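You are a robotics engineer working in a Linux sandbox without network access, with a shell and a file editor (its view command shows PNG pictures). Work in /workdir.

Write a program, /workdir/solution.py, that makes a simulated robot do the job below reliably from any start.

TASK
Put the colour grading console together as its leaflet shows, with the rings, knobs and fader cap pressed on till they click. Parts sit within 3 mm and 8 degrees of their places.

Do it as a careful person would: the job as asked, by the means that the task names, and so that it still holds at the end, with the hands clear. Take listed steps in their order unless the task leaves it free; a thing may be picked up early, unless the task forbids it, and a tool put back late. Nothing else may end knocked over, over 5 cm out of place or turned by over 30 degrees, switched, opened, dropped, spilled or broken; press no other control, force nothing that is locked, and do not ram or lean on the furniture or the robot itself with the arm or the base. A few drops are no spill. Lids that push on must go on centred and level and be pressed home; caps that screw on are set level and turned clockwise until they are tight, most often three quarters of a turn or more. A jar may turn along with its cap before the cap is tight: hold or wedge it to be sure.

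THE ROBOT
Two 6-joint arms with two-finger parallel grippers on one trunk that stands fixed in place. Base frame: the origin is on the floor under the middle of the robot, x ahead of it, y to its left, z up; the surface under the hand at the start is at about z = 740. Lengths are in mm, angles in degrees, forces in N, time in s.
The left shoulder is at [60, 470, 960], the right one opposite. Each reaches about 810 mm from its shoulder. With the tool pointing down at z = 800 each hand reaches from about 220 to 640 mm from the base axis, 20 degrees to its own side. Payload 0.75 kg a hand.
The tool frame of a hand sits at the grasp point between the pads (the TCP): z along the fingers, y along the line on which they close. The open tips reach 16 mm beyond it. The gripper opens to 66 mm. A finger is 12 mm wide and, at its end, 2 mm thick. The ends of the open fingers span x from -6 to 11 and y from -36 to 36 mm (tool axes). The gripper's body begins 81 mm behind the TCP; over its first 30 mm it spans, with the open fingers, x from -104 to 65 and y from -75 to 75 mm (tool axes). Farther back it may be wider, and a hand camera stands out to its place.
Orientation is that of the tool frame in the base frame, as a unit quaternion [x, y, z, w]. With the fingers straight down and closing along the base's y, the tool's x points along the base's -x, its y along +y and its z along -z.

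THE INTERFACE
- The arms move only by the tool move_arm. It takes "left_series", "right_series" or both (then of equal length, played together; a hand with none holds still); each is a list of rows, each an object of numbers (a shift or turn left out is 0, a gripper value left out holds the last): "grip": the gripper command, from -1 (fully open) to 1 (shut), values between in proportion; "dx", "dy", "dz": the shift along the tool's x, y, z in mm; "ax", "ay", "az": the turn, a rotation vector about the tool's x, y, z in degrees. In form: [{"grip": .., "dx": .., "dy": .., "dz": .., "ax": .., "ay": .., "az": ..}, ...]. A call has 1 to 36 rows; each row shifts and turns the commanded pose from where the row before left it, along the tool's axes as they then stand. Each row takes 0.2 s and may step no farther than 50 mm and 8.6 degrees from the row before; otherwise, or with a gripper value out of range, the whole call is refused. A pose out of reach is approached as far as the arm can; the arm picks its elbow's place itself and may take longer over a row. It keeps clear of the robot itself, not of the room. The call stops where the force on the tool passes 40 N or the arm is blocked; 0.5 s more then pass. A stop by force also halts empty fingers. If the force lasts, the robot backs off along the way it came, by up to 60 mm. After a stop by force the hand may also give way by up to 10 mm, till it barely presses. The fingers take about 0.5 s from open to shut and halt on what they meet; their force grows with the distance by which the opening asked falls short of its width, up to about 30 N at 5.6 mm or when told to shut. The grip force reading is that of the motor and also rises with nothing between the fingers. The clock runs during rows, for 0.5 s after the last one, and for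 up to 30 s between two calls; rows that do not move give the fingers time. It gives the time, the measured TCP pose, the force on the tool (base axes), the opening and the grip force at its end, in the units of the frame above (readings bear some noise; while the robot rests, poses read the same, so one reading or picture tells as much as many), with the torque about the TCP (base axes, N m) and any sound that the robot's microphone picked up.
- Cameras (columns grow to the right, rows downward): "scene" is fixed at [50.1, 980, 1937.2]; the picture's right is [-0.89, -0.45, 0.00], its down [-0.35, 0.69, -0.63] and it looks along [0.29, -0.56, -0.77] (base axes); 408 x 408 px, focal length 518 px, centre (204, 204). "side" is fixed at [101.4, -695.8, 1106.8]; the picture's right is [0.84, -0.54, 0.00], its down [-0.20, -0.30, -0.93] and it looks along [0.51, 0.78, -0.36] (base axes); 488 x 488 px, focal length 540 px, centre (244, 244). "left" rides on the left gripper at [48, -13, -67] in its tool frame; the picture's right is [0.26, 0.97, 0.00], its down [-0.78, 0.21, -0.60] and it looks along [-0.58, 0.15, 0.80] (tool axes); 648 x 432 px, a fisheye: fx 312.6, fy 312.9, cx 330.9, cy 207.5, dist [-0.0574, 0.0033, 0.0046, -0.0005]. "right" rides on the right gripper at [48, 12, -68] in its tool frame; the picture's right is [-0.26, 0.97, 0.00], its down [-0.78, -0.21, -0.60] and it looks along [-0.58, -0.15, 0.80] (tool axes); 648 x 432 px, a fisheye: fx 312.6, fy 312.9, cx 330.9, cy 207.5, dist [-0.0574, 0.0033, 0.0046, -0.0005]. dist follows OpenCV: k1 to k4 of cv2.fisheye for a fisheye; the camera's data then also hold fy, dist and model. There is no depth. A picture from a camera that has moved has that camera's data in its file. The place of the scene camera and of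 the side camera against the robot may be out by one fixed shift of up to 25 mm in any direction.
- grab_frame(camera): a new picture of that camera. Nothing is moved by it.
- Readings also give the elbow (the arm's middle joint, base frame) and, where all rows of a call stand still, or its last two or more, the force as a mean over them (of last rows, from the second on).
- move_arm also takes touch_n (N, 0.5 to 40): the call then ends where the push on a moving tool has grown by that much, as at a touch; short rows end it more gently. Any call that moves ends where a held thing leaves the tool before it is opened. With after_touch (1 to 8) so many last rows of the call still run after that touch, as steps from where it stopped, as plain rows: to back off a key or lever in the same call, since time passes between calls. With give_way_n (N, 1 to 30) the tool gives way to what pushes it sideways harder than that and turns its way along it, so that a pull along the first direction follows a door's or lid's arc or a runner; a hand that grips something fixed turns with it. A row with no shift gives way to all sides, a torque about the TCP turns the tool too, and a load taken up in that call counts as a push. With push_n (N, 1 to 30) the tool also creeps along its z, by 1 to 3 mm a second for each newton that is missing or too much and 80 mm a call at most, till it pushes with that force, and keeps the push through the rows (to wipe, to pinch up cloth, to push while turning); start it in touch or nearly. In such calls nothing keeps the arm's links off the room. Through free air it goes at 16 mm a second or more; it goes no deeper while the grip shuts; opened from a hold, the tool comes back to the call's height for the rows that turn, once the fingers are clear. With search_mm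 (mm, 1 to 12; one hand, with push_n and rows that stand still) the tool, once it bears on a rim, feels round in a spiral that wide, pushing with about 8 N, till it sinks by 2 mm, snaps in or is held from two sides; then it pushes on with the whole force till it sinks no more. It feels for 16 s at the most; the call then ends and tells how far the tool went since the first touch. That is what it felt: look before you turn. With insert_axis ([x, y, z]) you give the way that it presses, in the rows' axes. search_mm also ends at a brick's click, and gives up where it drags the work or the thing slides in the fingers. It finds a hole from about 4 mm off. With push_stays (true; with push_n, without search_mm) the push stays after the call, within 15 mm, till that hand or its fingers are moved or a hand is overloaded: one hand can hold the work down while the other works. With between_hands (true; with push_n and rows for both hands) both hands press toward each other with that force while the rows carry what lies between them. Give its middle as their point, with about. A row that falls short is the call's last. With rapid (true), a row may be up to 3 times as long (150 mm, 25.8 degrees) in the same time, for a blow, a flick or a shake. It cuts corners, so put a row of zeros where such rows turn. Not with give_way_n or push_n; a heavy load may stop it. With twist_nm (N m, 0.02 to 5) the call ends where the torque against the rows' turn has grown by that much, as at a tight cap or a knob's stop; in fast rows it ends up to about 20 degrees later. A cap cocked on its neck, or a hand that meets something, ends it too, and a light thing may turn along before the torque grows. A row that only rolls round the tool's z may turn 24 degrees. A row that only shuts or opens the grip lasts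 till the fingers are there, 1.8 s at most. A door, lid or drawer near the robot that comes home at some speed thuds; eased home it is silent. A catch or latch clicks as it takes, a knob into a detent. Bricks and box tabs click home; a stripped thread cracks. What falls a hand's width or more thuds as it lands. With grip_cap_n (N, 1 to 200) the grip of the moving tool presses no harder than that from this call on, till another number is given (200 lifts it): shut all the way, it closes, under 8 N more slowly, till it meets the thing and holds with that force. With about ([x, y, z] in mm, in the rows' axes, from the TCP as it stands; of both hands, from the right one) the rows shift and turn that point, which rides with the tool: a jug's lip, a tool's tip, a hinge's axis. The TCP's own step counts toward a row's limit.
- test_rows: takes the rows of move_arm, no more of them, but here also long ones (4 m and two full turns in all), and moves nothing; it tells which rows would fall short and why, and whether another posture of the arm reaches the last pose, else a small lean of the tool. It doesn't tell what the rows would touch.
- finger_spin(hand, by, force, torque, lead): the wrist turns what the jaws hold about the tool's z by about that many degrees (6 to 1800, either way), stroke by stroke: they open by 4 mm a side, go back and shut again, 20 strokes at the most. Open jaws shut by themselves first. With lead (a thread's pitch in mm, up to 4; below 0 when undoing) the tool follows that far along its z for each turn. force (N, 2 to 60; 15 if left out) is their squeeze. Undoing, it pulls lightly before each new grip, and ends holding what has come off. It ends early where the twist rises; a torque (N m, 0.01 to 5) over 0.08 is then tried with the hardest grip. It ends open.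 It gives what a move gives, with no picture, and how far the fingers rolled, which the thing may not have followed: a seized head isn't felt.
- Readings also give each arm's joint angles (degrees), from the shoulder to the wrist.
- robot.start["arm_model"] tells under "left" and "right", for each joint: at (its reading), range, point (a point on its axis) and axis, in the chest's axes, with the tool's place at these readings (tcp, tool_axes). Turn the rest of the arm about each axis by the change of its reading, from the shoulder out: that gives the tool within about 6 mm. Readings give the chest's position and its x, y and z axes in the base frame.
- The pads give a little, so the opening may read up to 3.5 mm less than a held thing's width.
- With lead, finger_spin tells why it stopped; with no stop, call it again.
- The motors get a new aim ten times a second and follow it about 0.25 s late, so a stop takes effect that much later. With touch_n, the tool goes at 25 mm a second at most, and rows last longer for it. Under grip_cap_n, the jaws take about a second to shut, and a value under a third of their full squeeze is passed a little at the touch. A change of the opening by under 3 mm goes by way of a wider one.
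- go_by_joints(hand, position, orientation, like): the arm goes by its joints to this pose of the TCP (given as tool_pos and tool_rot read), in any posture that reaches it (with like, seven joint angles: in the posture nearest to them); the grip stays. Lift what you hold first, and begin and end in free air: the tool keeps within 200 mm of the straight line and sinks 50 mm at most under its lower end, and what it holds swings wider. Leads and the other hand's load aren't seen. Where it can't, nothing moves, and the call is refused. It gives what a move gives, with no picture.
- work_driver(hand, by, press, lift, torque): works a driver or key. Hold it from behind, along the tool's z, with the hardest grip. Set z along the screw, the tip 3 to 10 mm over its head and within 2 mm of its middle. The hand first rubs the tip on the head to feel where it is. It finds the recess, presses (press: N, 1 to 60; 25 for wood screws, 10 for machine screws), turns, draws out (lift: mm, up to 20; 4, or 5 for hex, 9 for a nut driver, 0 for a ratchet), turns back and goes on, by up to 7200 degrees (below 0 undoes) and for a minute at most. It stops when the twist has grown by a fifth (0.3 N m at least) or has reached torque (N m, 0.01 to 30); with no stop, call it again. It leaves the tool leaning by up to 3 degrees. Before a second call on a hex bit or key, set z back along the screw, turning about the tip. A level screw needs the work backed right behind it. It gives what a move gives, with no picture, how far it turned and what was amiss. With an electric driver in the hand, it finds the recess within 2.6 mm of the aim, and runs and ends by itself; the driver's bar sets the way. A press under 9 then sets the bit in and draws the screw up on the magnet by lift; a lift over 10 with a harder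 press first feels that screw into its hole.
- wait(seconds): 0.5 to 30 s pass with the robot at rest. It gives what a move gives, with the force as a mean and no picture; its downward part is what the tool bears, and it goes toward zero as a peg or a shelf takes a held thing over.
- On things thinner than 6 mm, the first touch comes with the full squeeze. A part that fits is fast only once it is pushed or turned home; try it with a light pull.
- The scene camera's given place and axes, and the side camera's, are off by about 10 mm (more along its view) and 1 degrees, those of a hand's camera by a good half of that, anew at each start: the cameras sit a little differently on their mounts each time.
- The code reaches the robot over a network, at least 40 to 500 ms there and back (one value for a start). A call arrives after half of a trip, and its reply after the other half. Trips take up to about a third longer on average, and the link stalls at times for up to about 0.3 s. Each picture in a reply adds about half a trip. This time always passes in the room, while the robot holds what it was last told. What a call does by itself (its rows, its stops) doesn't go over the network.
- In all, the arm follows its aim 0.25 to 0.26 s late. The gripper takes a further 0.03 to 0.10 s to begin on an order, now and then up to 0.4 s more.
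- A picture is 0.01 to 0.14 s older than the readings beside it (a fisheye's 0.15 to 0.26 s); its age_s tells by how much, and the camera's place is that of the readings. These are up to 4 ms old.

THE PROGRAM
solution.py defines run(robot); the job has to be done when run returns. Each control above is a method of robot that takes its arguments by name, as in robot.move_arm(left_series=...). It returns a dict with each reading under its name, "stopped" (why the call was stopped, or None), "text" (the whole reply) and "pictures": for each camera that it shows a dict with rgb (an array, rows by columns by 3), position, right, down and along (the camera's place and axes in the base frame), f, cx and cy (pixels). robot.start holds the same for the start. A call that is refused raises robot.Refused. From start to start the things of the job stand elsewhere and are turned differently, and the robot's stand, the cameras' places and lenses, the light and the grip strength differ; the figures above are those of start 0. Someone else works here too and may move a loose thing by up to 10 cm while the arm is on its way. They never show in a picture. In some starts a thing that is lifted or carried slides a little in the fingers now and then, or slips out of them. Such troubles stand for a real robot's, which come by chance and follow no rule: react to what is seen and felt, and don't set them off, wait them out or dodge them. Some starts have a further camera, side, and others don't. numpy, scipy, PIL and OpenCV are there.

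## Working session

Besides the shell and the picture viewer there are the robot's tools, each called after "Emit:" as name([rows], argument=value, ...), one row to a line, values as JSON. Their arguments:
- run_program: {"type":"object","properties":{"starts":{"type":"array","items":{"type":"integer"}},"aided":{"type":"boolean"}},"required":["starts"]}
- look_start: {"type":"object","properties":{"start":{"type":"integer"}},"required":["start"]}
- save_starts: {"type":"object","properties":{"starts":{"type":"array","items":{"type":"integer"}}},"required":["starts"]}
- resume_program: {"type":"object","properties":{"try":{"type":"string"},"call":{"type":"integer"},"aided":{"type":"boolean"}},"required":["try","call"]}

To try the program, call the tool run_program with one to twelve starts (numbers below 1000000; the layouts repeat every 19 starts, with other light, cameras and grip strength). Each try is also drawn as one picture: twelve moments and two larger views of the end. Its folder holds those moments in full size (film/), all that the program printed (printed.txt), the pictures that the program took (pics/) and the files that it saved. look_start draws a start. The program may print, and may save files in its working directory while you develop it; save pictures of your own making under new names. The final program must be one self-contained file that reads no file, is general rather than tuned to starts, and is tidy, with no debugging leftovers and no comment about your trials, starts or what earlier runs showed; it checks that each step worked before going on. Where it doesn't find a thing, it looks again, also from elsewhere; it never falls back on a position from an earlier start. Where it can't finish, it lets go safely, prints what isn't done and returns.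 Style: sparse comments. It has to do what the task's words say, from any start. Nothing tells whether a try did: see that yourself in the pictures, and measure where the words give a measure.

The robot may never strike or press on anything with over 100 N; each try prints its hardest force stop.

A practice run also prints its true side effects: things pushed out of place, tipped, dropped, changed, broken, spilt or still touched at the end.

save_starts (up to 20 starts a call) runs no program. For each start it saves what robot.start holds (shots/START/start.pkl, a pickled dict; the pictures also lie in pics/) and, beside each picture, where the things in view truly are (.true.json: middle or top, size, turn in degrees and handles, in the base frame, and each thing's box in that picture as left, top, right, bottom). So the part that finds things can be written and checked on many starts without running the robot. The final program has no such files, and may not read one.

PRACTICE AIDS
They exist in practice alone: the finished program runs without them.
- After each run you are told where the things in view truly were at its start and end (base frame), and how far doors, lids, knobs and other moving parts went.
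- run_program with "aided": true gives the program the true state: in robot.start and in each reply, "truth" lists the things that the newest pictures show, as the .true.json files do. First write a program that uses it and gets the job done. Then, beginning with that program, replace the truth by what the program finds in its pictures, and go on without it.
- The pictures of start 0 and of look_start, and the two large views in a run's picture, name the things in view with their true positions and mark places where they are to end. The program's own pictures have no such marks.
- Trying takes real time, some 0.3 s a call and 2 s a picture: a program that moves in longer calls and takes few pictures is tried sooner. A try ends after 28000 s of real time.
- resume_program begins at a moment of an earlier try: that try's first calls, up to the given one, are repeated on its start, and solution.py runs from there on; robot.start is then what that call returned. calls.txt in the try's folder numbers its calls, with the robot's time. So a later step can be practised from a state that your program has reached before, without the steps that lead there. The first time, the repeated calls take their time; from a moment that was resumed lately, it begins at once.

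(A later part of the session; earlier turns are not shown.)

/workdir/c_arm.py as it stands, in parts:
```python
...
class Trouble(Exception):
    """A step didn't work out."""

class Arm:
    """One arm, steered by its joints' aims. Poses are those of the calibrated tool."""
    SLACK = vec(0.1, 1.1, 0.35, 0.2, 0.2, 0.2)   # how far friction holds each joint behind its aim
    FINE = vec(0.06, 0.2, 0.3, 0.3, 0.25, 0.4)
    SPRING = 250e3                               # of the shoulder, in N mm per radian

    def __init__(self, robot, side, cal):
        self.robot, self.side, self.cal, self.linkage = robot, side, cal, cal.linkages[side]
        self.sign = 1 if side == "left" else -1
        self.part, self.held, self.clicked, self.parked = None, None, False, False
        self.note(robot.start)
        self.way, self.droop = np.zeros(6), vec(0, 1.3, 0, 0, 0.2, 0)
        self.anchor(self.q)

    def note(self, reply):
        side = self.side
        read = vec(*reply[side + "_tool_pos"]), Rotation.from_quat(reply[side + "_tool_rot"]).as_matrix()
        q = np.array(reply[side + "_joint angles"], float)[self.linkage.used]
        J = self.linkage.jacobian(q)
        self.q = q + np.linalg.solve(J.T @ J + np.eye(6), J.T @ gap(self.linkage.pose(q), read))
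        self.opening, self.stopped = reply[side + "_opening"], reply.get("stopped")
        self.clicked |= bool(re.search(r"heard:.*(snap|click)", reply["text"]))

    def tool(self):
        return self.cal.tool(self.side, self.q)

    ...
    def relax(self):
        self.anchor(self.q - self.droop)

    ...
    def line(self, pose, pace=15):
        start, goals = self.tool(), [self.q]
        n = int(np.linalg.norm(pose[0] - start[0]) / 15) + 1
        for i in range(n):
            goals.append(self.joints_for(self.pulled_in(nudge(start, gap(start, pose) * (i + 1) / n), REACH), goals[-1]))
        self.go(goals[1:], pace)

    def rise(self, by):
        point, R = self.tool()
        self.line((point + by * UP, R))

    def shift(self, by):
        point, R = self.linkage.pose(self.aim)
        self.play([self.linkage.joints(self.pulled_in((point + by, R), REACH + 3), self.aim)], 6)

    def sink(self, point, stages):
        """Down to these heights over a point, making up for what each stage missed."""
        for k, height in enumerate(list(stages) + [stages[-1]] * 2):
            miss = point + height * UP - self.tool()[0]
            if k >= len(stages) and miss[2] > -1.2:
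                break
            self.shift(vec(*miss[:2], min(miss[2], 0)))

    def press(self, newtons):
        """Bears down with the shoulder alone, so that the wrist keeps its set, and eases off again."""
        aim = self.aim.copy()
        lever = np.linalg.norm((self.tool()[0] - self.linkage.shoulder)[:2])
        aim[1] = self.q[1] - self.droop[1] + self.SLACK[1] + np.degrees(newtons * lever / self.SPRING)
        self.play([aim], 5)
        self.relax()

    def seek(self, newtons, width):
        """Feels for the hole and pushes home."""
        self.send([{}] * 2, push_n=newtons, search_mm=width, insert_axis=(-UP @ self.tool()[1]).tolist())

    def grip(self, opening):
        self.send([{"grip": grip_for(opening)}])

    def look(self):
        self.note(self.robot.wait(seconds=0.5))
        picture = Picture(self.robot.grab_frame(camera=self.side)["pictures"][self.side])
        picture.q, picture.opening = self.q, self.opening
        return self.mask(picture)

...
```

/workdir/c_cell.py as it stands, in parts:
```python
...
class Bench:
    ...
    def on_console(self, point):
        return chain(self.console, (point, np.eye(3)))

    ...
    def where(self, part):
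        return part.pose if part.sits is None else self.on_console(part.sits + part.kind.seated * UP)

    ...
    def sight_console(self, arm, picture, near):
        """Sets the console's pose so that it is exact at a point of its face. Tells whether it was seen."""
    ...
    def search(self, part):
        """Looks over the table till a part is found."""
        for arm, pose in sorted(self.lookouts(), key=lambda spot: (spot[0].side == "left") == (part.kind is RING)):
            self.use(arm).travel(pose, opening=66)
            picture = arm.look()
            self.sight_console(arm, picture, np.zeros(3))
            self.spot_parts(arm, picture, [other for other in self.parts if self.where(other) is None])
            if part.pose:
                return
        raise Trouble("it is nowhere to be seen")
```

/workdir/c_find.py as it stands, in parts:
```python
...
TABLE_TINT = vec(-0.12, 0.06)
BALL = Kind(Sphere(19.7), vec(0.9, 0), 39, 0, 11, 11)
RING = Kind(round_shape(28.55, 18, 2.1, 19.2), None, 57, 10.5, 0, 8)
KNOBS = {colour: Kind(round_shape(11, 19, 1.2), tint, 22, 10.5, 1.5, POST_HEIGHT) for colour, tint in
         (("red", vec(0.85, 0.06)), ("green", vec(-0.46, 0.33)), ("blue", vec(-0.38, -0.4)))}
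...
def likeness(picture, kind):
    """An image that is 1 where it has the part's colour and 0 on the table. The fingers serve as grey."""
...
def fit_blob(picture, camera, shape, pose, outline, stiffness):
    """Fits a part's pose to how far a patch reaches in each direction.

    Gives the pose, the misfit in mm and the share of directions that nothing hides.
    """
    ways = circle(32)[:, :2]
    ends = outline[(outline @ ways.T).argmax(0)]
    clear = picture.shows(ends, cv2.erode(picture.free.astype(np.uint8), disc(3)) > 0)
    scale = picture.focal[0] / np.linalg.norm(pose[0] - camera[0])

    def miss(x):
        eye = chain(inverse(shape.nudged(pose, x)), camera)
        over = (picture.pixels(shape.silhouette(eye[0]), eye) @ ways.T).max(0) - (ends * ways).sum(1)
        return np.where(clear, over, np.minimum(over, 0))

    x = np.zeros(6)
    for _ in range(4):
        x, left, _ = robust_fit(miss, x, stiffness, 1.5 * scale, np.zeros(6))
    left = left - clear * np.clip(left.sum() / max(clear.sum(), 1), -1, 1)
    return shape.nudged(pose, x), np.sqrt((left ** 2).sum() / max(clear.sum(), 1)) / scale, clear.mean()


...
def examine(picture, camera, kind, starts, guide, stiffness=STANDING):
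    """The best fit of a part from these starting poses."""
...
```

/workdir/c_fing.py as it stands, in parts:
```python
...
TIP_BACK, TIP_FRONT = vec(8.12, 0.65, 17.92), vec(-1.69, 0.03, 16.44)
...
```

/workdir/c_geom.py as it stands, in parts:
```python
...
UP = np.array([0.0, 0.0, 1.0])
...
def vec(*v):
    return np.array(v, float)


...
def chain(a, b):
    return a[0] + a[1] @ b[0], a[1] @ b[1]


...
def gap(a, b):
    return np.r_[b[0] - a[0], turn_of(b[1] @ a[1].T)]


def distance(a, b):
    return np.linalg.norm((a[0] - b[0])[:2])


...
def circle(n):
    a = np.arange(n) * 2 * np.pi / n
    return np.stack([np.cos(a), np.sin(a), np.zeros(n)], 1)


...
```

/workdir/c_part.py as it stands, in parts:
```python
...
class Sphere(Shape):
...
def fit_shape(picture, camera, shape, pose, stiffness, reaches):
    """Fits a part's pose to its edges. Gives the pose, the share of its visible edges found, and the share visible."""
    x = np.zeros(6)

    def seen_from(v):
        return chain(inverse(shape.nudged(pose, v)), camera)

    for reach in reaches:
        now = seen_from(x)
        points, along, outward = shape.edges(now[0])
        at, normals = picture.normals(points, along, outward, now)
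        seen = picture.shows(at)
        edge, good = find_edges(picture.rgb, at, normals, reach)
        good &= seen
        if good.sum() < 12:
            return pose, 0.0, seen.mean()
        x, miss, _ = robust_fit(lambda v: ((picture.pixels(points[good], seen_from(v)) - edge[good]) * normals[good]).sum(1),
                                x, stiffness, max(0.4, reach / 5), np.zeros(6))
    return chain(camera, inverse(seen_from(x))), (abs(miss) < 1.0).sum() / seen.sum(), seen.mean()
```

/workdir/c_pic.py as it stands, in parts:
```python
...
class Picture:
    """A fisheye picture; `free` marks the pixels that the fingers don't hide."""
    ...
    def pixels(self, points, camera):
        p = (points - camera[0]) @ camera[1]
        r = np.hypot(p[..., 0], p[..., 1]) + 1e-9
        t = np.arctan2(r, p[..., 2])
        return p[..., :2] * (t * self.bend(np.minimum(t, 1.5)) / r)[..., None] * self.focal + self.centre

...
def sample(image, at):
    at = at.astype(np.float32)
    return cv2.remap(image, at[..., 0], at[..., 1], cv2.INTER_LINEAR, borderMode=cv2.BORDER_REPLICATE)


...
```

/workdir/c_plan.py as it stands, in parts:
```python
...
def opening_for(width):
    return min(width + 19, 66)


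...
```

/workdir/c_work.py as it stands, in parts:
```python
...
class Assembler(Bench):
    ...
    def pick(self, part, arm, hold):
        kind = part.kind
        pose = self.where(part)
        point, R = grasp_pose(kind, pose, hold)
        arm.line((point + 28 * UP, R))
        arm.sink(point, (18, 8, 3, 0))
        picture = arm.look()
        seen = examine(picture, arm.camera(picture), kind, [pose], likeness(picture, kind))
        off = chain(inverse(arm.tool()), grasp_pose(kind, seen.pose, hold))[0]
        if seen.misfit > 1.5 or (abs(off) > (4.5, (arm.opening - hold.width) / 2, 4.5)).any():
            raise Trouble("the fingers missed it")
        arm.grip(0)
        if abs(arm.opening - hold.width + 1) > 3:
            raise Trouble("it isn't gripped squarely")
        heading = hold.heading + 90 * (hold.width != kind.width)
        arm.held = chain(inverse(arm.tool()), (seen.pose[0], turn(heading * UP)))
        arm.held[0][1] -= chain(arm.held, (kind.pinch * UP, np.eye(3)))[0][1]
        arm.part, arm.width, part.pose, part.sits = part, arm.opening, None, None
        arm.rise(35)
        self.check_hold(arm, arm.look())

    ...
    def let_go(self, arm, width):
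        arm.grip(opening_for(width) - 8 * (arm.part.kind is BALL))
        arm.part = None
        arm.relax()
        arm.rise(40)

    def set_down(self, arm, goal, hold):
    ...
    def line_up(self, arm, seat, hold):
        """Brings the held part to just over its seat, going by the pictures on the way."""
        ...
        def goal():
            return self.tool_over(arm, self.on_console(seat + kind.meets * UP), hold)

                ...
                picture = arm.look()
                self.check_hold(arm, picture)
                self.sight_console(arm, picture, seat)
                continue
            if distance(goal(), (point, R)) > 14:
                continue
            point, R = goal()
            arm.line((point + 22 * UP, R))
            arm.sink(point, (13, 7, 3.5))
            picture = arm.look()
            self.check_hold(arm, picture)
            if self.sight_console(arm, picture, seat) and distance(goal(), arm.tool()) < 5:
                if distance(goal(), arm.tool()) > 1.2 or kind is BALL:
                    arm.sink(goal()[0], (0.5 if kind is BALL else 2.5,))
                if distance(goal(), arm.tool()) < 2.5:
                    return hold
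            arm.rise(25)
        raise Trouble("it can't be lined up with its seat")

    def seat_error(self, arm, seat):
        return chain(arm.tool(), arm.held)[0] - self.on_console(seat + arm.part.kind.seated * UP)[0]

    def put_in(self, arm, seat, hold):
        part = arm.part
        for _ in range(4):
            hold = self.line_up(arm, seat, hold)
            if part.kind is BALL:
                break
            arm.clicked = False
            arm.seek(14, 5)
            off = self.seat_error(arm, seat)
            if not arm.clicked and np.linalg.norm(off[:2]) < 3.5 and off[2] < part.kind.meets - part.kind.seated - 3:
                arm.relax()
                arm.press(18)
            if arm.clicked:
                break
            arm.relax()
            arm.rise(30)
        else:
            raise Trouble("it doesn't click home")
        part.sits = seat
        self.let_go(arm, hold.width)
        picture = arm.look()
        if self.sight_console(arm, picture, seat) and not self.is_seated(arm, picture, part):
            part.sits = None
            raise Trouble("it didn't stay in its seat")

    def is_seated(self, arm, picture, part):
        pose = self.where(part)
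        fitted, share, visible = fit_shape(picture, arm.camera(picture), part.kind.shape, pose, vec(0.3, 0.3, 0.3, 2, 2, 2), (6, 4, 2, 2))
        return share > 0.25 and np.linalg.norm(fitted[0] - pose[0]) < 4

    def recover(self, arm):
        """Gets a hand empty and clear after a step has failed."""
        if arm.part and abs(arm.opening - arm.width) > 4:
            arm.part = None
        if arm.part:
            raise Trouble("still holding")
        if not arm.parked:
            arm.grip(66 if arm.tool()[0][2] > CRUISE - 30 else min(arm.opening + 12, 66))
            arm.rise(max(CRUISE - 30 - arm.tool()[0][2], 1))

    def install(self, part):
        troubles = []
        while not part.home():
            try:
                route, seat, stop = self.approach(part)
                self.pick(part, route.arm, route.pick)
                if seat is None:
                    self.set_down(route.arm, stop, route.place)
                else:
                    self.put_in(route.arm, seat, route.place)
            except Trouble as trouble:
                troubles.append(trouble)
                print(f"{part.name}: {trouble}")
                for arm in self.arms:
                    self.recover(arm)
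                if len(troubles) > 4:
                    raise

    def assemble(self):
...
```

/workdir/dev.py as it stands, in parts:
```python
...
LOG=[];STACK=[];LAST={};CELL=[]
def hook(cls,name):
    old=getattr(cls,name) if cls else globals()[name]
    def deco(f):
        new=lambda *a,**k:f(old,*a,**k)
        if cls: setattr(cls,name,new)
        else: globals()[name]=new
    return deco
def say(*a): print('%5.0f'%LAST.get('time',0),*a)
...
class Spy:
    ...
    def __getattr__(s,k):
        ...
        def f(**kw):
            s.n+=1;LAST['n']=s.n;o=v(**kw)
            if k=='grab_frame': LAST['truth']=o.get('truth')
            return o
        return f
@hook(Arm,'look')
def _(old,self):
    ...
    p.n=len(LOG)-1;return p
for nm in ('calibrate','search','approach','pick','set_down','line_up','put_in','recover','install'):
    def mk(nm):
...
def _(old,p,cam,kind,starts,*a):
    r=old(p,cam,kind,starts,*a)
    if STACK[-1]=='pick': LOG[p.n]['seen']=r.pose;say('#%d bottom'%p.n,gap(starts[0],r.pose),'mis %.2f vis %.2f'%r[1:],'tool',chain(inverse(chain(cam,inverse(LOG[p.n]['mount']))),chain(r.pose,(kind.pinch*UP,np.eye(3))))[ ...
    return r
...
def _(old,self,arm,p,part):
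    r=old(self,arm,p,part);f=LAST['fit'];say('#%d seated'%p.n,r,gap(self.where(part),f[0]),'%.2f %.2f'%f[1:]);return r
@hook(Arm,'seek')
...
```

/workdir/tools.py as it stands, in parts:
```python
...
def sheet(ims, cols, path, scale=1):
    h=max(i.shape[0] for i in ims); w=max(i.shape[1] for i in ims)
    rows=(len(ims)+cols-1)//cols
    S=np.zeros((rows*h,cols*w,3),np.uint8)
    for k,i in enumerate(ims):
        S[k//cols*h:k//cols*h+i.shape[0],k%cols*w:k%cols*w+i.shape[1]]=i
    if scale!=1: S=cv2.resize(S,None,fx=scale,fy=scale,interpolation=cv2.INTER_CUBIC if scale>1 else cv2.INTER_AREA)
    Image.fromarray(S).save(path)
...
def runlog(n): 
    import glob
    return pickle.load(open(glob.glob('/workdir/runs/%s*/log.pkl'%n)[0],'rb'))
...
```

Emit:
run_program(starts=[0,15], aided=true)

```text
start 0: the program ran to its end; ended at 827 s after 568 calls; force stops 0; side effects: none; picture: runs/012_start0/film.png
truly, at the start (base frame, mm): grading console case middle [488.0, -100.0, 763.0], turned -84.0 degrees; trackball middle [504.0, 117.0, 765.0], turned -93.0 degrees; trackball middle [574.0, 113.0, 765.0], turned -93.0 degrees; trackball middle [644.0, 109.0, 765.0], turned -93.0 degrees; black trackball ring middle [636.0, -288.0, 749.0], turned 94.0 degrees; grey trackball ring middle [399.0, -315.0, 749.0], turned 110.0 degrees; white trackball ring middle [539.0, -309.0, 749.0], turned 102.0 degrees; red trim knob middle [434.0, 145.0, 749.0], turned 115.0 degrees; green trim knob middle [571.0, 234.0, 749.0], turned 87.0 degrees; blue trim knob middle [523.0, 242.0, 749.0], turned 87.0 degrees; yellow fader cap middle [658.0, 182.0, 749.0], turned 6.0 degrees; brass thumb nut middle [440.0, -475.0, 747.0], turned 90.0 degrees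; brass thumb nut middle [500.0, -475.0, 747.0], turned 90.0 degrees; red film gate middle [575.0, -468.0, 760.0], turned -5.0 degrees; white guide roller middle [433.0, -540.0, 752.0], turned -90.0 degrees; white guide roller middle [491.0, -540.0, 752.0], turned -90.0 degrees
truly, at the end (base frame, mm): grading console case middle [488.0, -100.0, 763.0], turned -84.0 degrees; trackball middle [468.0, -198.0, 783.0], turned -120.0 degrees; trackball middle [458.0, -104.0, 783.0], turned -113.0 degrees; trackball middle [448.0, -9.0, 783.0], turned -110.0 degrees; black trackball ring middle [448.0, -9.0, 781.0], turned 130.0 degrees; grey trackball ring middle [458.0, -104.0, 781.0], turned 128.0 degrees; white trackball ring middle [468.0, -198.0, 781.0], turned 118.0 degrees; red trim knob middle [527.0, 23.0, 784.0], turned 110.0 degrees; green trim knob middle [532.0, -25.0, 784.0], turned 29.0 degrees; blue trim knob middle [523.0, 242.0, 749.0], turned 87.0 degrees; yellow fader cap middle [658.0, 182.0, 749.0], turned 6.0 degrees; brass thumb nut middle [440.0, -475.0, 747.0], turned 90.0 degrees; brass thumb nut middle [500.0, -475.0, 747.0], turned 90.0 degrees; white guide roller middle [433.0, -540.0, 752.0], turned -90.0 degrees; white guide roller middle [491.0, -540.0, 752.0], turned -90.0 degrees; red film gate middle [575.0, -468.0, 760.0], turned -5.0 degrees

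start 15: the program ran to its end; ended at 279 s after 200 calls; force stops 0; side effects: gp ball is still touched; picture: runs/012_start15/film.png
truly, at the start (base frame, mm): grading console case middle [502.0, -99.0, 763.0], turned -87.0 degrees; trackball middle [382.0, 111.0, 765.0], turned -83.0 degrees; trackball middle [452.0, 120.0, 765.0], turned -83.0 degrees; trackball middle [521.0, 128.0, 765.0], turned -83.0 degrees; black trackball ring middle [693.0, -286.0, 749.0], turned 69.0 degrees; grey trackball ring middle [316.0, -211.0, 749.0], turned 87.0 degrees; white trackball ring middle [589.0, -312.0, 749.0], turned 61.0 degrees; red trim knob middle [502.0, 200.0, 749.0], turned 100.0 degrees; green trim knob middle [628.0, 87.0, 749.0], turned 90.0 degrees; blue trim knob middle [545.0, 237.0, 749.0], turned 88.0 degrees; yellow fader cap middle [679.0, 135.0, 749.0], turned -12.0 degrees; ball rest middle [452.0, 120.0, 744.0], turned -83.0 degrees
truly, at the end (base frame, mm): grading console case middle [501.0, -98.0, 763.0], turned -87.0 degrees; trackball middle [471.0, -100.0, 807.0], turned -103.0 degrees; trackball middle [476.0, -195.0, 783.0], turned -107.0 degrees; trackball middle [519.0, 127.0, 765.0], turned -83.0 degrees; black trackball ring middle [693.0, -286.0, 749.0], turned 69.0 degrees; grey trackball ring middle [316.0, -211.0, 749.0], turned 87.0 degrees; white trackball ring middle [589.0, -312.0, 749.0], turned 61.0 degrees; red trim knob middle [502.0, 200.0, 749.0], turned 100.0 degrees; green trim knob middle [628.0, 87.0, 749.0], turned 90.0 degrees; blue trim knob middle [545.0, 237.0, 749.0], turned 88.0 degrees; yellow fader cap middle [679.0, 135.0, 749.0], turned -12.0 degrees; ball rest middle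 [450.0, 118.0, 744.0], turned -82.0 degrees; grading console leaflet middle [846.0, -135.0, 873.0], turned -90.0 degrees; brass thumb nut middle [440.0, -475.0, 747.0], turned 90.0 degrees; brass thumb nut middle [500.0, -475.0, 747.0], turned 90.0 degrees; red film gate middle [575.0, -468.0, 760.0], turned -5.0 degrees
```

```bash
cd /workdir; cat > v.sh <<'E'
#!/bin/bash
# v.sh RUNDIR from to : compact log
sed -E 's/\[ +/[/g; s/ +/ /g; s/stopped in row [0-9]+ \((left|right) hand\)/STOP/; s/; the commanded pose is now the measured one//; s/the (left|right) tool went since the first touch/went/; s/it sank and bears again, or is held from two sides/sank/; s/\. /\.0 /g; s/\.\]/.0]/g' runs/$1/out.txt | awk -v a=${2:-0} -v b=${3:-99999} '{t=$1+0; if ($1 ~ /^[0-9]+$/) T=t; if (T>=a && T<=b) print}' | cut -c1-${4:-190}
E
chmod +x v.sh; ./v.sh 012_start15; ./v.sh 012_start0 400 700
```

```text
 75 == install right trackball call 40
 75 leg left cost 7 tilt 17 w 39 head 124 117 [453.5 121.1 764.4] -> [470.2 -8.6 784.8] relay 0.5s
 81 #12 reloc 4.7
 89 #13 bottom [0.4 -0.3 1.5 -0.0 0.0 -7.4] mis 0.29 vis 1.00 tool [4.2 -0.4 9.2]
 94 #14 held [0.2 0.2 -0.2 0.0 0.0 0.0 ] share 0.86 op 38.7
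 99 #15 held [0.4 -0.2 0.2 -0.0 -0.0 -0.0 ] share 0.70 op 38.7
 99 #15 con [-0.0 0.3 0.5 0.1] hits 127 0.90 part off [1.6 1.3 48.5]
 105 #16 held [0.0 0.0 -0.1 0.0 0.0 0.0 ] share 0.70 op 38.7
 105 #16 con [0.0 -0.1 -0.2 0.0 ] hits 95 0.86 part off [-1.3 0.1 13.9]
 114 #17 con [-0.1 -0.0 -0.2 -0.0 ] hits 127 0.81 part off 
 114 #17 seated True [0.3 0.3 1.6 -0.0 0.0 0.0 ] 0.85 1.00
 114 leg right cost 6 tilt 14 w 39 head -118 -133 [470.0 -8.5 784.8] -> [478.1 -198.3 784.8] 0.1s
 125 #18 con [0.6 -0.4 -0.0 -0.1] hits 170 0.88 part off 
 125 #18 reloc 0.7
 133 #19 bottom [0.7 0.9 1.8 -0.0 -0.0 -1.3] mis 0.11 vis 1.00 tool [4.8 0.8 8.6]
 138 #20 held [-0.3 0.3 0.2 0.0 0.0 -0.0 ] share 0.61 op 38.5
 143 #21 held [-0.2 0.1 0.5 0.0 -0.0 -0.0 ] share 0.58 op 38.5
 143 #21 con [-0.3 0.2 0.4 -0.0 ] hits 122 0.86 part off [-0.0 -0.9 51.0 ]
 150 #22 held [0.1 -0.3 -0.3 -0.0 0.0 0.0 ] share 0.68 op 38.5
 150 #22 con [0.1 -0.3 -0.3 -0.0 ] hits 97 0.75 part off [-0.0 0.9 14.0 ]
 160 #23 con [-0.4 0.4 -0.1 -0.0 ] hits 141 0.82 part off 
 160 #23 seated True [0.2 0.0 1.9 0.0 0.0 -0.0 ] 0.81 1.00
 160 == install middle trackball call 103
 160 leg right cost 12 tilt 29 w 39 head -105 -124 [384.0 111.5 765.5] -> [474.0 -103.3 784.8] 0.2s
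 166 #24 reloc 4.8
 175 #25 bottom [0.1 0.1 0.1 0.0 -0.0 10.3] mis 0.17 vis 0.94 tool [5.2 -0.6 8.4]
 181 #26 held [-0.5 0.0 0.0 0.0 0.0 0.0 ] share 0.74 op 38.6
 186 #27 held [0.2 0.0 0.1 0.0 -0.0 0.0 ] share 0.64 op 38.6
 186 #27 con [0.2 -0.7 0.3 0.0 ] hits 151 0.82 part off [0.8 1.4 53.4]
 192 #28 held [0.0 0.2 -0.7 0.0 0.0 -0.0 ] share 0.86 op 38.6
 192 #28 con [0.3 -0.1 -0.2 0.0 ] hits 100 0.71 part off [0.3 -0.7 15.9]
 201 #29 held [0.1 -0.2 0.3 0.0 -0.0 0.0 ] share 0.68 op 38.6
 201 #29 con [-0.3 0.2 0.3 0.0 ] hits 149 0.82 part off [2.4 1.0 51.8]
 208 #30 held [-0.0 0.2 -0.5 0.0 0.0 -0.0 ] share 0.88 op 38.6
 208 #30 con [0.5 -0.3 -0.4 -0.1] hits 100 0.70 part off [-0.5 0.5 16.1]
 217 #31 held [0.1 -0.1 0.5 0.0 -0.0 0.0 ] share 0.70 op 38.6
 217 #31 con [-0.5 0.2 0.4 0.1] hits 151 0.83 part off [2.4 0.9 51.0 ]
 223 #32 held [-0.1 0.1 -0.5 0.0 0.0 -0.0 ] share 0.78 op 38.6
 223 #32 con [0.4 -0.2 -0.2 0.0 ] hits 104 0.75 part off [-0.8 0.2 16.0 ]
 232 #33 held [0.0 -0.2 0.4 -0.0 -0.0 0.0 ] share 0.62 op 38.6
 232 #33 con [-0.2 0.4 0.2 0.0 ] hits 151 0.82 part off [1.6 0.3 52.2]
 239 #34 held [-0.0 0.2 -0.4 0.0 -0.0 -0.0 ] share 0.90 op 38.6
 239 #34 con [0.2 -0.1 -0.1 -0.1] hits 101 0.71 part off [-0.1 0.5 16.0 ]
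 248 #35 held [0.1 -0.0 -0.0 0.0 0.0 -0.0 ] share 0.58 op 38.6
 248 #35 con [-0.2 0.0 -0.1 0.0 ] hits 151 0.82 part off [2.3 1.9 52.2]
 256 #36 held [-0.0 0.0 -0.0 0.0 -0.0 0.0] share 0.80 op 38.6
 256 #36 con [0.2 -0.4 -0.1 -0.1] hits 104 0.72 part off [1.0 1.0 16.1]
 265 #37 held [0.0 -0.1 0.3 0.0 -0.0 0.0 ] share 0.52 op 38.6
 265 #37 con [-0.2 0.6 0.1 0.2] hits 144 0.79 part off [1.5 1.2 52.0 ]
 273 #38 held [-0.1 0.1 -0.2 0.0 -0.0 -0.0 ] share 0.78 op 38.6
 273 #38 con [0.3 -0.2 -0.2 -0.1] hits 105 0.75 part off [0.4 0.3 16.0 ]
middle trackball: it can't be lined up with its seat
 279 FAILED >
 new=lambda *a,**k:f(old,*a,**k)
 ~^^^^^^^^^^^^
 File "solution.py", line 1443, in _
 try: return old(self,*a,**k)
 ~~~^^^^^^^^^^^^^
 File "solution.py", line 1391, in install
 self.recover(arm)
 ~~~~~~~~~~~~^^^^^
 File "solution.py", line 1412, in <lambda>
 new=lambda *a,**k:f(old,*a,**k)
 ~^^^^^^^^^^^^
 File "solution.py", line 1443, in _
 try: return old(self,*a,**k)
 ~~~^^^^^^^^^^^^^
 File "solution.py", line 1372, in recover
 raise Trouble("still holding")
<run_path>.Trouble: still holding

 279 cpu 16.060460213 pics 39 calls 200
 401 leg right cost 9 tilt 23 w 22 head -103 -123 [300.0 0.0 740.1] -> [532.8 -23.2 773.7] 0.3s
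 411 #66 reloc 4.9
 418 #67 bottom [-0.0 -0.0 -0.6 -0.0 0.0 -3.4] mis 0.17 vis 1.00 tool [4.3 0.5 10.7]
 421 #68 held [0.4 -0.1 0.5 0.0 -0.1 0.0 ] share 0.59 op 21.1
 425 #69 held [-0.2 0.1 0.2 0.0 -0.1 0.0 ] share 0.72 op 21.1
 425 #69 con [0.3 0.4 0.0 0.0 ] hits 90 0.88 part off [-1.5 -6.0 43.1]
 431 #70 held [-0.4 -0.5 -0.1 -0.0 -0.0 -0.0 ] share 0.30 op 21.1
 431 #70 con [-0.2 -0.6 0.0 0.0 ] hits 63 0.94 part off [-1.1 0.9 16.1]
 432 seek (14, 5) call 352
 434 r went: [-0.1, -0.2, -0.9] | heard: snap | STOP: sank op 21.0 at [529.7 -29.2 795.1] F [-10.1 -7.1 -0.2]
 434 seat error [-0.1 0.2 1.6] True
 439 #71 con [0.1 0.6 0.1 0.1] hits 105 0.88 part off 
 439 #71 seated False [-0.8 -0.6 -6.8 -0.0 0.1 0.0 ] 0.50 1.00
green knob: it didn't stay in its seat
 441 == search green knob call 360
 449 #72 con [-1.6 -0.6 -1.0 -0.2] hits 160 0.87 part off 
 452 #73 con [0.0 1.7 1.2 -0.1] hits 195 0.86 part off 
 456 #74 con [0.8 -1.9 -0.6 -0.2] hits 120 0.65 part off 
 465 #75 con False part off 
 474 #76 con False part off 
 482 #77 con False part off 
 491 #78 con [0.1 -0.2 0.7 0.0 ] hits 100 0.78 part off 
 494 #79 con False part off 
 506 #80 con [1.2 1.2 -0.2 0.3] hits 247 0.79 part off 
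 509 #81 con [0.7 1.4 1.2 0.0 ] hits 123 0.85 part off 
 513 #82 con [-1.8 -2.6 -1.3 0.0 ] hits 183 0.72 part off 
 517 #83 con [1.3 -0.5 3.6 -0.1] hits 62 0.82 part off 
 520 #84 con [0.0 1.1 -3.0 -0.0 ] hits 109 0.75 part off 
 524 #85 con [0.9 2.0 0.4 -0.0 ] hits 160 0.88 part off 
 527 #86 con [-2.4 -3.0 -1.8 0.1] hits 154 0.66 part off 
 536 #87 con False part off 
green knob: it is nowhere to be seen
 544 == search green knob call 412
 550 #88 con [-0.5 0.5 0.1 -0.0 ] hits 155 0.83 part off 
 553 #89 con [0.2 1.3 0.9 -0.1] hits 183 0.81 part off 
 557 #90 con [0.4 -1.2 -0.6 0.1] hits 134 0.72 part off 
 560 #91 con False part off 
 569 #92 con False part off 
 578 #93 con False part off 
 587 #94 con [-0.2 -0.0 0.8 -0.2] hits 105 0.80 part off 
 590 #95 con False part off 
 603 #96 con [1.6 0.9 -0.3 0.2] hits 253 0.81 part off 
 606 #97 con [0.7 1.7 1.1 0.1] hits 115 0.81 part off 
 610 #98 con [-1.9 -2.8 -2.0 0.0 ] hits 182 0.71 part off 
 613 #99 con [0.9 -0.7 4.6 -0.1] hits 62 0.81 part off 
 617 #100 con [-0.0 1.4 -4.4 0.1] hits 113 0.77 part off 
 620 #101 con [0.9 2.6 1.8 -0.1] hits 153 0.91 part off 
 624 #102 con [-2.0 -3.7 -1.6 0.1] hits 156 0.67 part off 
 633 #103 con False part off 
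green knob: it is nowhere to be seen
 641 == search green knob call 464
 648 #104 con [-1.1 0.6 -0.3 -0.0 ] hits 155 0.85 part off 
 651 #105 con [0.2 1.0 0.9 -0.1] hits 188 0.83 part off 
 654 #106 con [1.0 -1.1 -0.6 -0.1] hits 127 0.66 part off 
 663 #107 con False part off 
 672 #108 con False part off 
 680 #109 con False part off 
 689 #110 con [-0.2 -0.2 0.3 -0.0 ] hits 101 0.77 part off 
 693 #111 con False part off 
```

```bash
cd /workdir; for d in runs/011_* runs/012_* runs/010*; do echo $d $(stat -c '%y' $d/solution.py | cut -c12-19) $(stat -c '%y' $d/out.txt | cut -c12-19) $(stat -c '%y' $d/film.png | cut -c12-19) $(ls $d/pics | wc -l) $(tail -1 $d/calls.txt | cut -c1-60); done; ls -l --time-style=full-iso runs/012_start0/pics | awk '{print $7, $9}' | sed -n '2p;3p;60p;120p;$p'; head -5 runs/012_start0/calls.txt | cut -c1-200; ./v.sh 012_start0 240 401
```

```text
runs/011_start1 19:33:08 19:36:13 00:00:00 48 67 120.9 s move_arm
runs/011_start12 19:34:57 19:36:43 00:00:00 48 67 108.8 s move_arm
runs/011_start15 19:34:56 19:36:44 00:00:00 48 67 112.2 s move_arm
runs/011_start2 19:34:59 19:36:35 00:00:00 48 67 93.4 s move_arm
runs/011_start22 19:34:59 19:36:52 00:00:00 48 67 108.0 s move_arm
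runs/011_start29 19:33:09 19:36:26 00:00:00 48 67 115.8 s move_arm
runs/011_start37 19:33:08 19:36:15 00:00:00 48 67 96.4 s move_arm
runs/011_start7 19:33:09 19:36:19 00:00:00 48 67 112.4 s move_arm
runs/012_start0 20:02:43 20:27:16 00:00:00 280 568 827.0 s move_arm
runs/012_start15 20:02:40 20:10:53 00:00:00 86 200 278.8 s move_arm
runs/010_start5 19:21:14 19:28:53 00:00:00 94 226 322.2 s move_arm
00:00:00.000000000 000_left.json
00:00:00.000000000 000_left.png
00:00:00.000000000 132_left.json
00:00:00.000000000 306_right.json
00:00:00.000000000 618_right.png
1 0.9 s go_by_joints
2 1.7 s go_by_joints
3 7.1 s move_arm
4 8.9 s move_arm
5 10.1 s wait
 241 #40 held [0.2 -0.1 -0.7 0.1 -0.1 0.0 ] share 0.59 op 56.7
 241 #40 con [0.1 -0.2 -0.3 -0.0 ] hits 134 0.83 part off [-0.8 0.4 11.9]
 241 seek (14, 5) call 190
 251 r went: [-0.5, 0.0, -0.4] | STOP: sank op 56.7 at [446.4 -12.0 788.4] F [-11.7 -12.5 -0.1]
 251 seat error [-0.1 0.9 0.6] False
 260 #41 held [-0.9 0.2 -0.4 0.1 -0.1 0.0 ] share 0.46 op 55.6
 260 #41 con [-0.1 0.3 0.5 0.0 ] hits 167 0.91 part off [0.4 -1.0 46.6]
 265 #42 held [-0.1 -0.1 0.2 0.0 -0.0 0.0 ] share 0.67 op 55.6
 265 #42 con [0.3 -0.2 -0.3 0.0 ] hits 132 0.82 part off [-1.4 1.0 10.6]
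 266 seek (14, 5) call 206
 268 r went: [-0.5, -0.7, -0.5] | heard: snap | STOP: sank op 55.6 at [447.4 -11.4 788.5] F [1.8 1.3 -2.5]
 268 seat error [0.2 0.3 0.5] True
 269 r heard: pop op 66.0 at [448.1 -10.2 788.4] F [10.1 11.8 1.3]
 273 #43 con [-0.1 0.4 -0.2 -0.0 ] hits 177 0.85 part off 
 273 #43 seated True [0.4 0.4 -1.2 -0.1 -0.0 0.0 ] 0.59 1.00
 273 == install grey ring call 212
 273 leg right cost 3 tilt 8 w 57 head -142 -123 [402.3 -318.2 740.6] -> [459.0 -102.1 771.7] 0.0s
 277 #44 reloc 4.0
 284 #45 bottom [0.0 -0.1 0.8 -0.0 0.0 -6.0 ] mis 0.87 vis 0.96 tool [4.6 -0.0 9.1]
 288 #46 held [0.5 0.1 -0.3 -0.0 -0.1 -0.0 ] share 0.61 op 56.4
 292 #47 held [-0.2 -0.0 0.3 0.0 0.1 -0.0 ] share 0.71 op 56.4
 292 #47 con [0.3 -0.8 0.5 0.0 ] hits 130 0.92 part off [-0.9 -0.8 41.5]
 297 #48 held [-0.1 -0.1 0.2 0.1 0.1 0.0 ] share 0.80 op 56.4
 297 #48 con [-0.0 0.1 -0.1 -0.1] hits 119 0.84 part off [-0.6 -0.7 10.3]
 297 seek (14, 5) call 235
 300 r went: [-0.1, 0.3, -0.9] | heard: snap | STOP: sank op 56.4 at [456.5 -107.3 791.1] F [3.2 4.3 3.2]
 300 seat error [0.1 0.5 0.1] True
 304 #49 con [-0.1 0.5 -0.0 0.0 ] hits 167 0.88 part off 
 304 #49 seated True [-0.1 0.1 0.4 -0.0 0.1 -0.0 ] 0.61 1.00
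 304 == install white ring call 241
 304 leg right cost 3 tilt 8 w 57 head -148 -132 [543.4 -314.5 740.2] -> [469.4 -196.8 772.1] 0.0s
 308 #50 reloc 8.5
 314 #51 bottom [-0.4 -0.5 0.3 0.0 -0.0 -18.7] mis 1.23 vis 0.95 tool [4.6 0.1 8.2]
 319 #52 held [0.4 0.1 -0.2 0.0 0.0 -0.0 ] share 0.54 op 56.5
 322 #53 held [0.0 -0.0 -0.1 0.0 0.2 0.0 ] share 0.76 op 56.5
 322 #53 con [0.3 0.3 0.0 -0.1] hits 60 0.82 part off [1.1 0.9 47.5]
 328 #54 held [-0.0 -0.0 0.1 0.0 0.2 0.0 ] share 0.87 op 56.5
 328 #54 con [0.3 0.0 0.4 -0.0 ] hits 60 0.78 part off [-1.0 0.4 10.4]
 328 seek (14, 5) call 264
 330 r went: [-0.1, -1.1, -0.8] | heard: snap | STOP: sank op 56.5 at [466.2 -200.9 790.6] F [3.1 2.4 4.3]
 330 seat error [-0.1 -0.4 0.1] True
 335 #55 con [-0.6 0.2 -0.6 0.1] hits 98 0.89 part off 
 335 #55 seated True [0.2 -0.1 0.6 0.0 -0.0 0.0 ] 0.76 1.00
 335 == install red knob call 270
 335 leg left cost 9 tilt 23 w 22 head 125 122 [443.5 141.7 740.6] -> [528.6 24.1 773.5] 0.1s
 343 #56 reloc 10.0
 349 #57 bottom [-0.1 0.1 -0.8 -0.0 -0.0 0.2] mis 0.19 vis 1.00 tool [4.7 -1.0 10.2]
 353 #58 held [-0.3 -0.2 0.3 0.0 0.0 0.0 ] share 0.50 op 20.6
 357 #59 held [-0.1 0.1 0.5 0.0 0.0 0.0 ] share 0.77 op 20.6
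 357 #59 con [-1.0 0.3 0.2 0.1] hits 113 0.97 part off [3.4 1.8 46.3]
 362 #60 held [-0.0 0.0 0.1 0.0 0.0 0.0 ] share 0.64 op 20.6
 362 #60 con [-0.1 -0.1 0.1 -0.1] hits 84 0.99 part off [-1.6 1.3 14.0 ]
 363 seek (14, 5) call 295
 366 l went: [-0.4, 0.1, -0.7] | heard: snap | STOP: sank op 20.6 at [523.3 31.2 793.2] F [-10.1 9.6 0.1]
 366 seat error [0.2 -0.2 0.8] True
 371 #61 con [0.2 0.1 -0.0 0.1] hits 116 0.94 part off 
 371 #61 seated True [-0.8 -0.4 -0.7 0.0 -0.0 -0.0 ] 0.46 1.00
 371 == install green knob call 301
 371 leg left cost 10 tilt 8 w 22 head 142 103 [573.1 238.2 739.7] -> [300.0 0.0 740.1] relay 0.7s
 375 #62 reloc 2.9
 382 #63 bottom [0.0 0.1 -0.3 -0.0 0.0 4.4] mis 0.10 vis 1.00 tool [3.2 -0.5 9.9]
 386 #64 held [0.5 -0.2 0.7 0.0 -0.2 -0.0 ] share 0.84 op 20.6
 391 #65 held [-0.2 0.1 0.4 0.0 -0.1 -0.0 ] share 0.64 op 20.6
 401 leg right cost 9 tilt 23 w 22 head -103 -123 [300.0 0.0 740.1] -> [532.8 -23.2 773.7] 0.3s
```

```bash
cd /workdir; ./v.sh 012_start0 215 241; python -c "
from tools import *
A=runlog('012_start15')['log'];B=runlog('012_start0')['log']
ims=[A[i]['rgb'] for i in (25,28)]+[B[i]['rgb'] for i in (40,42,70,71)]
sheet([i[20:330,130:530] for i in ims],3,'tmp/a.png',1.15)
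for i in (25,28,30): print([(t['name'],t['centre']) for t in A[i]['truth'] if 'ball' in t['name']],A[i]['q'])
for i in (39,40,41,42,43): print([(t['name'],t['centre'],t['tilt']) for t in B[i]['truth'] if 'black' in t['name'] or 'case' in t['name']],B[i]['q'])
"
```

```text
 219 #36 reloc 10.6
 227 #37 bottom [-0.1 -0.1 0.0 0.0 0.0 -1.7] mis 1.39 vis 0.96 tool [3.6 -0.1 7.4]
 231 #38 held [-0.4 0.0 0.0 0.1 -0.1 0.0 ] share 0.41 op 56.7
 236 #39 held [-0.0 -0.0 -0.2 0.0 0.0 0.0 ] share 0.29 op 56.7
 236 #39 con [0.0 0.1 -0.3 0.0 ] hits 172 0.90 part off [3.7 -0.1 49.8]
 241 #40 held [0.2 -0.1 -0.7 0.1 -0.1 0.0 ] share 0.59 op 56.7
 241 #40 con [0.1 -0.2 -0.3 -0.0 ] hits 134 0.83 part off [-0.8 0.4 11.9]
 241 seek (14, 5) call 190
[('trackball', [381.0, 111.0, 765.0]), ('trackball', [476.0, -195.0, 783.0]), ('trackball', [520.0, 128.0, 765.0]), ('black trackball ring', [693.0, -286.0, 749.0]), ('grey trackball ring', [316.0, -211.0, 749.0]), ('white trackball ring', [589.0, -312.0, 749.0]), ('ball rest', [451.0, 119.0, 744.0])] [ 58.26  59.06  54.5   12.2   39.52 154.96]
[('trackball', [472.0, -101.0, 787.0]), ('trackball', [476.0, -195.0, 783.0]), ('trackball', [519.0, 127.0, 765.0]), ('black trackball ring', [693.0, -286.0, 749.0]), ('grey trackball ring', [316.0, -211.0, 749.0]), ('white trackball ring', [589.0, -312.0, 749.0]), ('ball rest', [450.0, 118.0, 744.0])] [ 38.57  36.73  94.95  22.11  21.98 143.41]
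[('trackball', [471.0, -99.0, 787.0]), ('trackball', [476.0, -195.0, 783.0]), ('trackball', [519.0, 127.0, 765.0]), ('black trackball ring', [693.0, -286.0, 749.0]), ('grey trackball ring', [316.0, -211.0, 749.0]), ('white trackball ring', [589.0, -312.0, 749.0]), ('ball rest', [450.0, 118.0, 744.0])] [ 38.7   36.78  94.91  22.23  21.92 143.32]
[('grading console case', [488.0, -100.0, 763.0], 0), ('black trackball ring', [451.0, -9.0, 832.0], 1)] [ 47.8   51.23  51.81   4.29  67.17 164.69]
[('grading console case', [488.0, -100.0, 763.0], 0), ('black trackball ring', [447.0, -9.0, 793.0], 1)] [ 48.13  53.52  55.07   4.44  61.67 164.41]
[('grading console case', [488.0, -100.0, 763.0], 0), ('black trackball ring', [448.0, -10.0, 827.0], 0)] [ 48.02  51.17  52.7    4.31  66.51 164.98]
[('grading console case', [488.0, -100.0, 763.0], 0), ('black trackball ring', [446.0, -8.0, 791.0], 0)] [ 48.26  54.29  53.75   4.33  62.56 164.9 ]
[('grading console case', [488.0, -100.0, 763.0], 0), ('black trackball ring', [448.0, -9.0, 781.0], 0)] [ 48.26  52.52  51.87   4.17  66.09 164.6 ]
```

View /workdir/tmp/a.png

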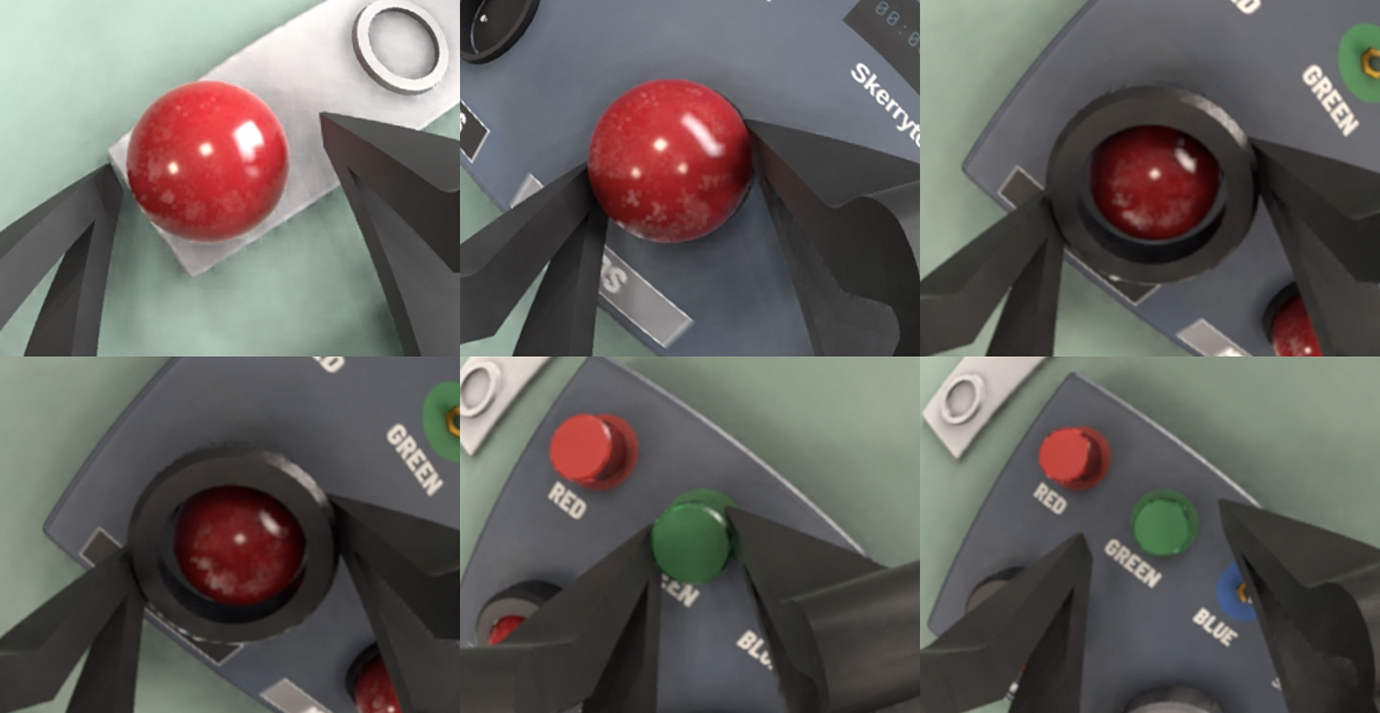

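```bash
cd /workdir
python - <<'E'
s=open('c_arm.py').read()
s=s.replace('''        self.clicked |= bool(re.search(r"heard:.*(snap|click)", reply["text"]))
''','''        self.listen(reply)

    def listen(self, reply):
        """A part snaps as it clicks home, and pops if it comes off again."""
        for sound in re.findall(r"snap|click|pop", " ".join(re.findall(r"heard:.*", reply["text"]))):
            self.clicked = sound != "pop"
''')
s=s.replace('''        picture = Picture(self.robot.grab_frame(camera=self.side)["pictures"][self.side])
''','''        reply = self.robot.grab_frame(camera=self.side)
        self.listen(reply)
        picture = Picture(reply["pictures"][self.side])
''')
s=s.replace("self.part, self.held, self.clicked, self.parked = None, None, False, False","self.part, self.held, self.width, self.clicked, self.parked = None, None, 0.0, False, False")
open('c_arm.py','w').write(s)
s=open('c_find.py').read()
s=s.replace("Sphere(19.7), vec(0.9, 0), 39, 0, 11, 11","Sphere(20), vec(0.9, 0), 40, 2, 11, 14").replace("10.5","11.5")
open('c_find.py','w').write(s)
s=open('c_part.py').read()
s=s.replace('''    x = np.zeros(6)

    def seen_from''','''    x = np.zeros(6)
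    near = max(1.0, 0.45 * picture.focal[0] / np.linalg.norm(pose[0] - camera[0]))

    def seen_from''').replace("(abs(miss) < 1.0).sum() / seen.sum()","(abs(miss) < near).sum() / seen.sum()")
open('c_part.py','w').write(s)
s=open('c_plan.py').read()
s=s.replace("min(width + 19, 66)","min(width + 18, 66)")
open('c_plan.py','w').write(s)
s=open('c_cell.py').read()
s=s.replace('''        raise Trouble("it is nowhere to be seen")''','''        raise Stuck("it is nowhere to be seen")''')
open('c_cell.py','w').write(s)
s=open('c_arm.py').read()
s=s.replace('''class Arm:''','''class Stuck(Exception):
    """There is no way to go on."""


class Arm:''')
open('c_arm.py','w').write(s)
s=open('c_work.py').read()
a=s.index("            if self.sight_console(arm, picture, seat) and distance(goal(), arm.tool()) < 5:");b=s.index("    def recover(")
s=s[:a]+'''            if self.sight_console(arm, picture, seat) and distance(goal(), arm.tool()) < 5:
                if distance(goal(), arm.tool()) > 1.5:
                    arm.sink(goal()[0], (2.5,))
                if distance(goal(), arm.tool()) < 2.5:
                    return hold
            arm.rise(25)
        raise Trouble("it can't be lined up with its seat")

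    def seat_error(self, arm, seat):
        return chain(arm.tool(), arm.held)[0] - self.on_console(seat + arm.part.kind.seated * UP)[0]

    def put_in(self, arm, seat, hold):
        part, kind = arm.part, arm.part.kind
        for _ in range(3):
            hold = self.line_up(arm, seat, hold)
            arm.clicked = False
            if kind is BALL:
                arm.shift((1.5 - self.seat_error(arm, seat)[2]) * UP)
                break
            arm.seek(14, 5)
            off = self.seat_error(arm, seat)
            if arm.clicked or np.linalg.norm(off[:2]) < 3 and off[2] < 0.45 * kind.meets:
                break
            arm.relax()
            arm.rise(30)
        else:
            raise Trouble("it doesn't go on")
        part.sits = seat
        self.let_go(arm, hold.width)
        picture = arm.look()
        if self.sight_console(arm, picture, seat) and not self.is_seated(arm, picture, part) and not arm.clicked:
            part.sits = None
            raise Trouble("it didn't stay in its seat")
        if kind is not BALL:
            self.press_home(arm, part)

    def press_home(self, arm, part):
        """Presses on a seated part with the fingertips till it clicks."""
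        for newtons in (14, 22, 30):
            if arm.clicked:
                return
            arm.grip(45 if part.kind is RING else 6)
            R = arm.tool()[1]
            lowest = min((TIP_BACK, TIP_FRONT), key=lambda tip: R[2] @ tip) * (1, 0, 1)
            point = self.where(part)[0] + part.kind.shape.height * UP - R @ lowest
            arm.line((point + 18 * UP, R))
            arm.sink(point, (9, 4, 1))
            arm.press(newtons)
            arm.rise(30)
            self.sight_console(arm, arm.look(), part.sits)
        if not arm.clicked:
            print(f"{part.name}: pressed hard, but no click was heard")

    def is_seated(self, arm, picture, part):
        pose, camera, guide = self.where(part), arm.camera(picture), likeness(picture, part.kind)
        if part.kind in KNOBS.values():
            post = np.vstack([pose[0] + 2.5 * circle(8) + z * UP for z in (2, 6, 10)])
            return np.percentile(sample(guide, picture.pixels(post, camera)[None]), 30) > 0.3
        seen = examine(picture, camera, part.kind, [pose], guide)
        return seen.misfit < 2 and distance(seen.pose, pose) < 3

'''+s[b:]
s=s.replace('''        if arm.part:
            raise Trouble("still holding")
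''','''        if arm.part:
            seat, pose, hold = self.origin
            arm.rise(20)
            if seat is None:
                self.set_down(arm, pose, hold)
            else:
                self.put_in(arm, seat, hold)
''')
s=s.replace('''        arm.part, arm.width, part.pose''','''        self.origin = part.sits, seen.pose, hold
        arm.part, arm.width, part.pose''')
s=s.replace('''                if len(troubles) > 4:
                    raise
''','''                if len(troubles) > 4:
                    raise Stuck(trouble)
''')
s=s.replace("arm.sink(point, (13, 7, 3.5))","arm.sink(point, (13, 7, 3))")
open('c_work.py','w').write(s)
s=open('dev.py').read()
s=s.replace('''f=LAST['fit'];say('#%d seated'%p.n,r,gap(self.where(part),f[0]),'%.2f %.2f'%f[1:]);return r''','''say('#%d seated'%p.n,r);return r''')
s=s.replace("if STACK[-1]=='pick':","if STACK[-1]=='put_in': say('exam',gap(starts[0],r.pose)[:3],'mis %.2f'%r[1])\n    if STACK[-1]=='pick':")
s=s.replace("'put_in','recover'","'put_in','press_home','recover'")
s=s.replace("            if k=='grab_frame': LAST['truth']=o.get('truth')\n","            if k=='grab_frame':\n                LAST['truth']=o.get('truth')\n                if 'heard' in o['text']: say('grab',o['text'][:200])\n")
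s+='''@hook(Arm,'press')
def _(old,self,n):
    a=self.tool()[0];old(self,n);say('press',n,self.tool()[0]-a,self.clicked)
@hook(None,'ring_shade')
def _(old,p,cam,pose):
    r=old(p,cam,pose);LOG[p.n].setdefault('rings',[]).append((r,pose));return r
'''
open('dev.py','w').write(s)
E
./mk.sh e8.py
```

```text
(no output)
```

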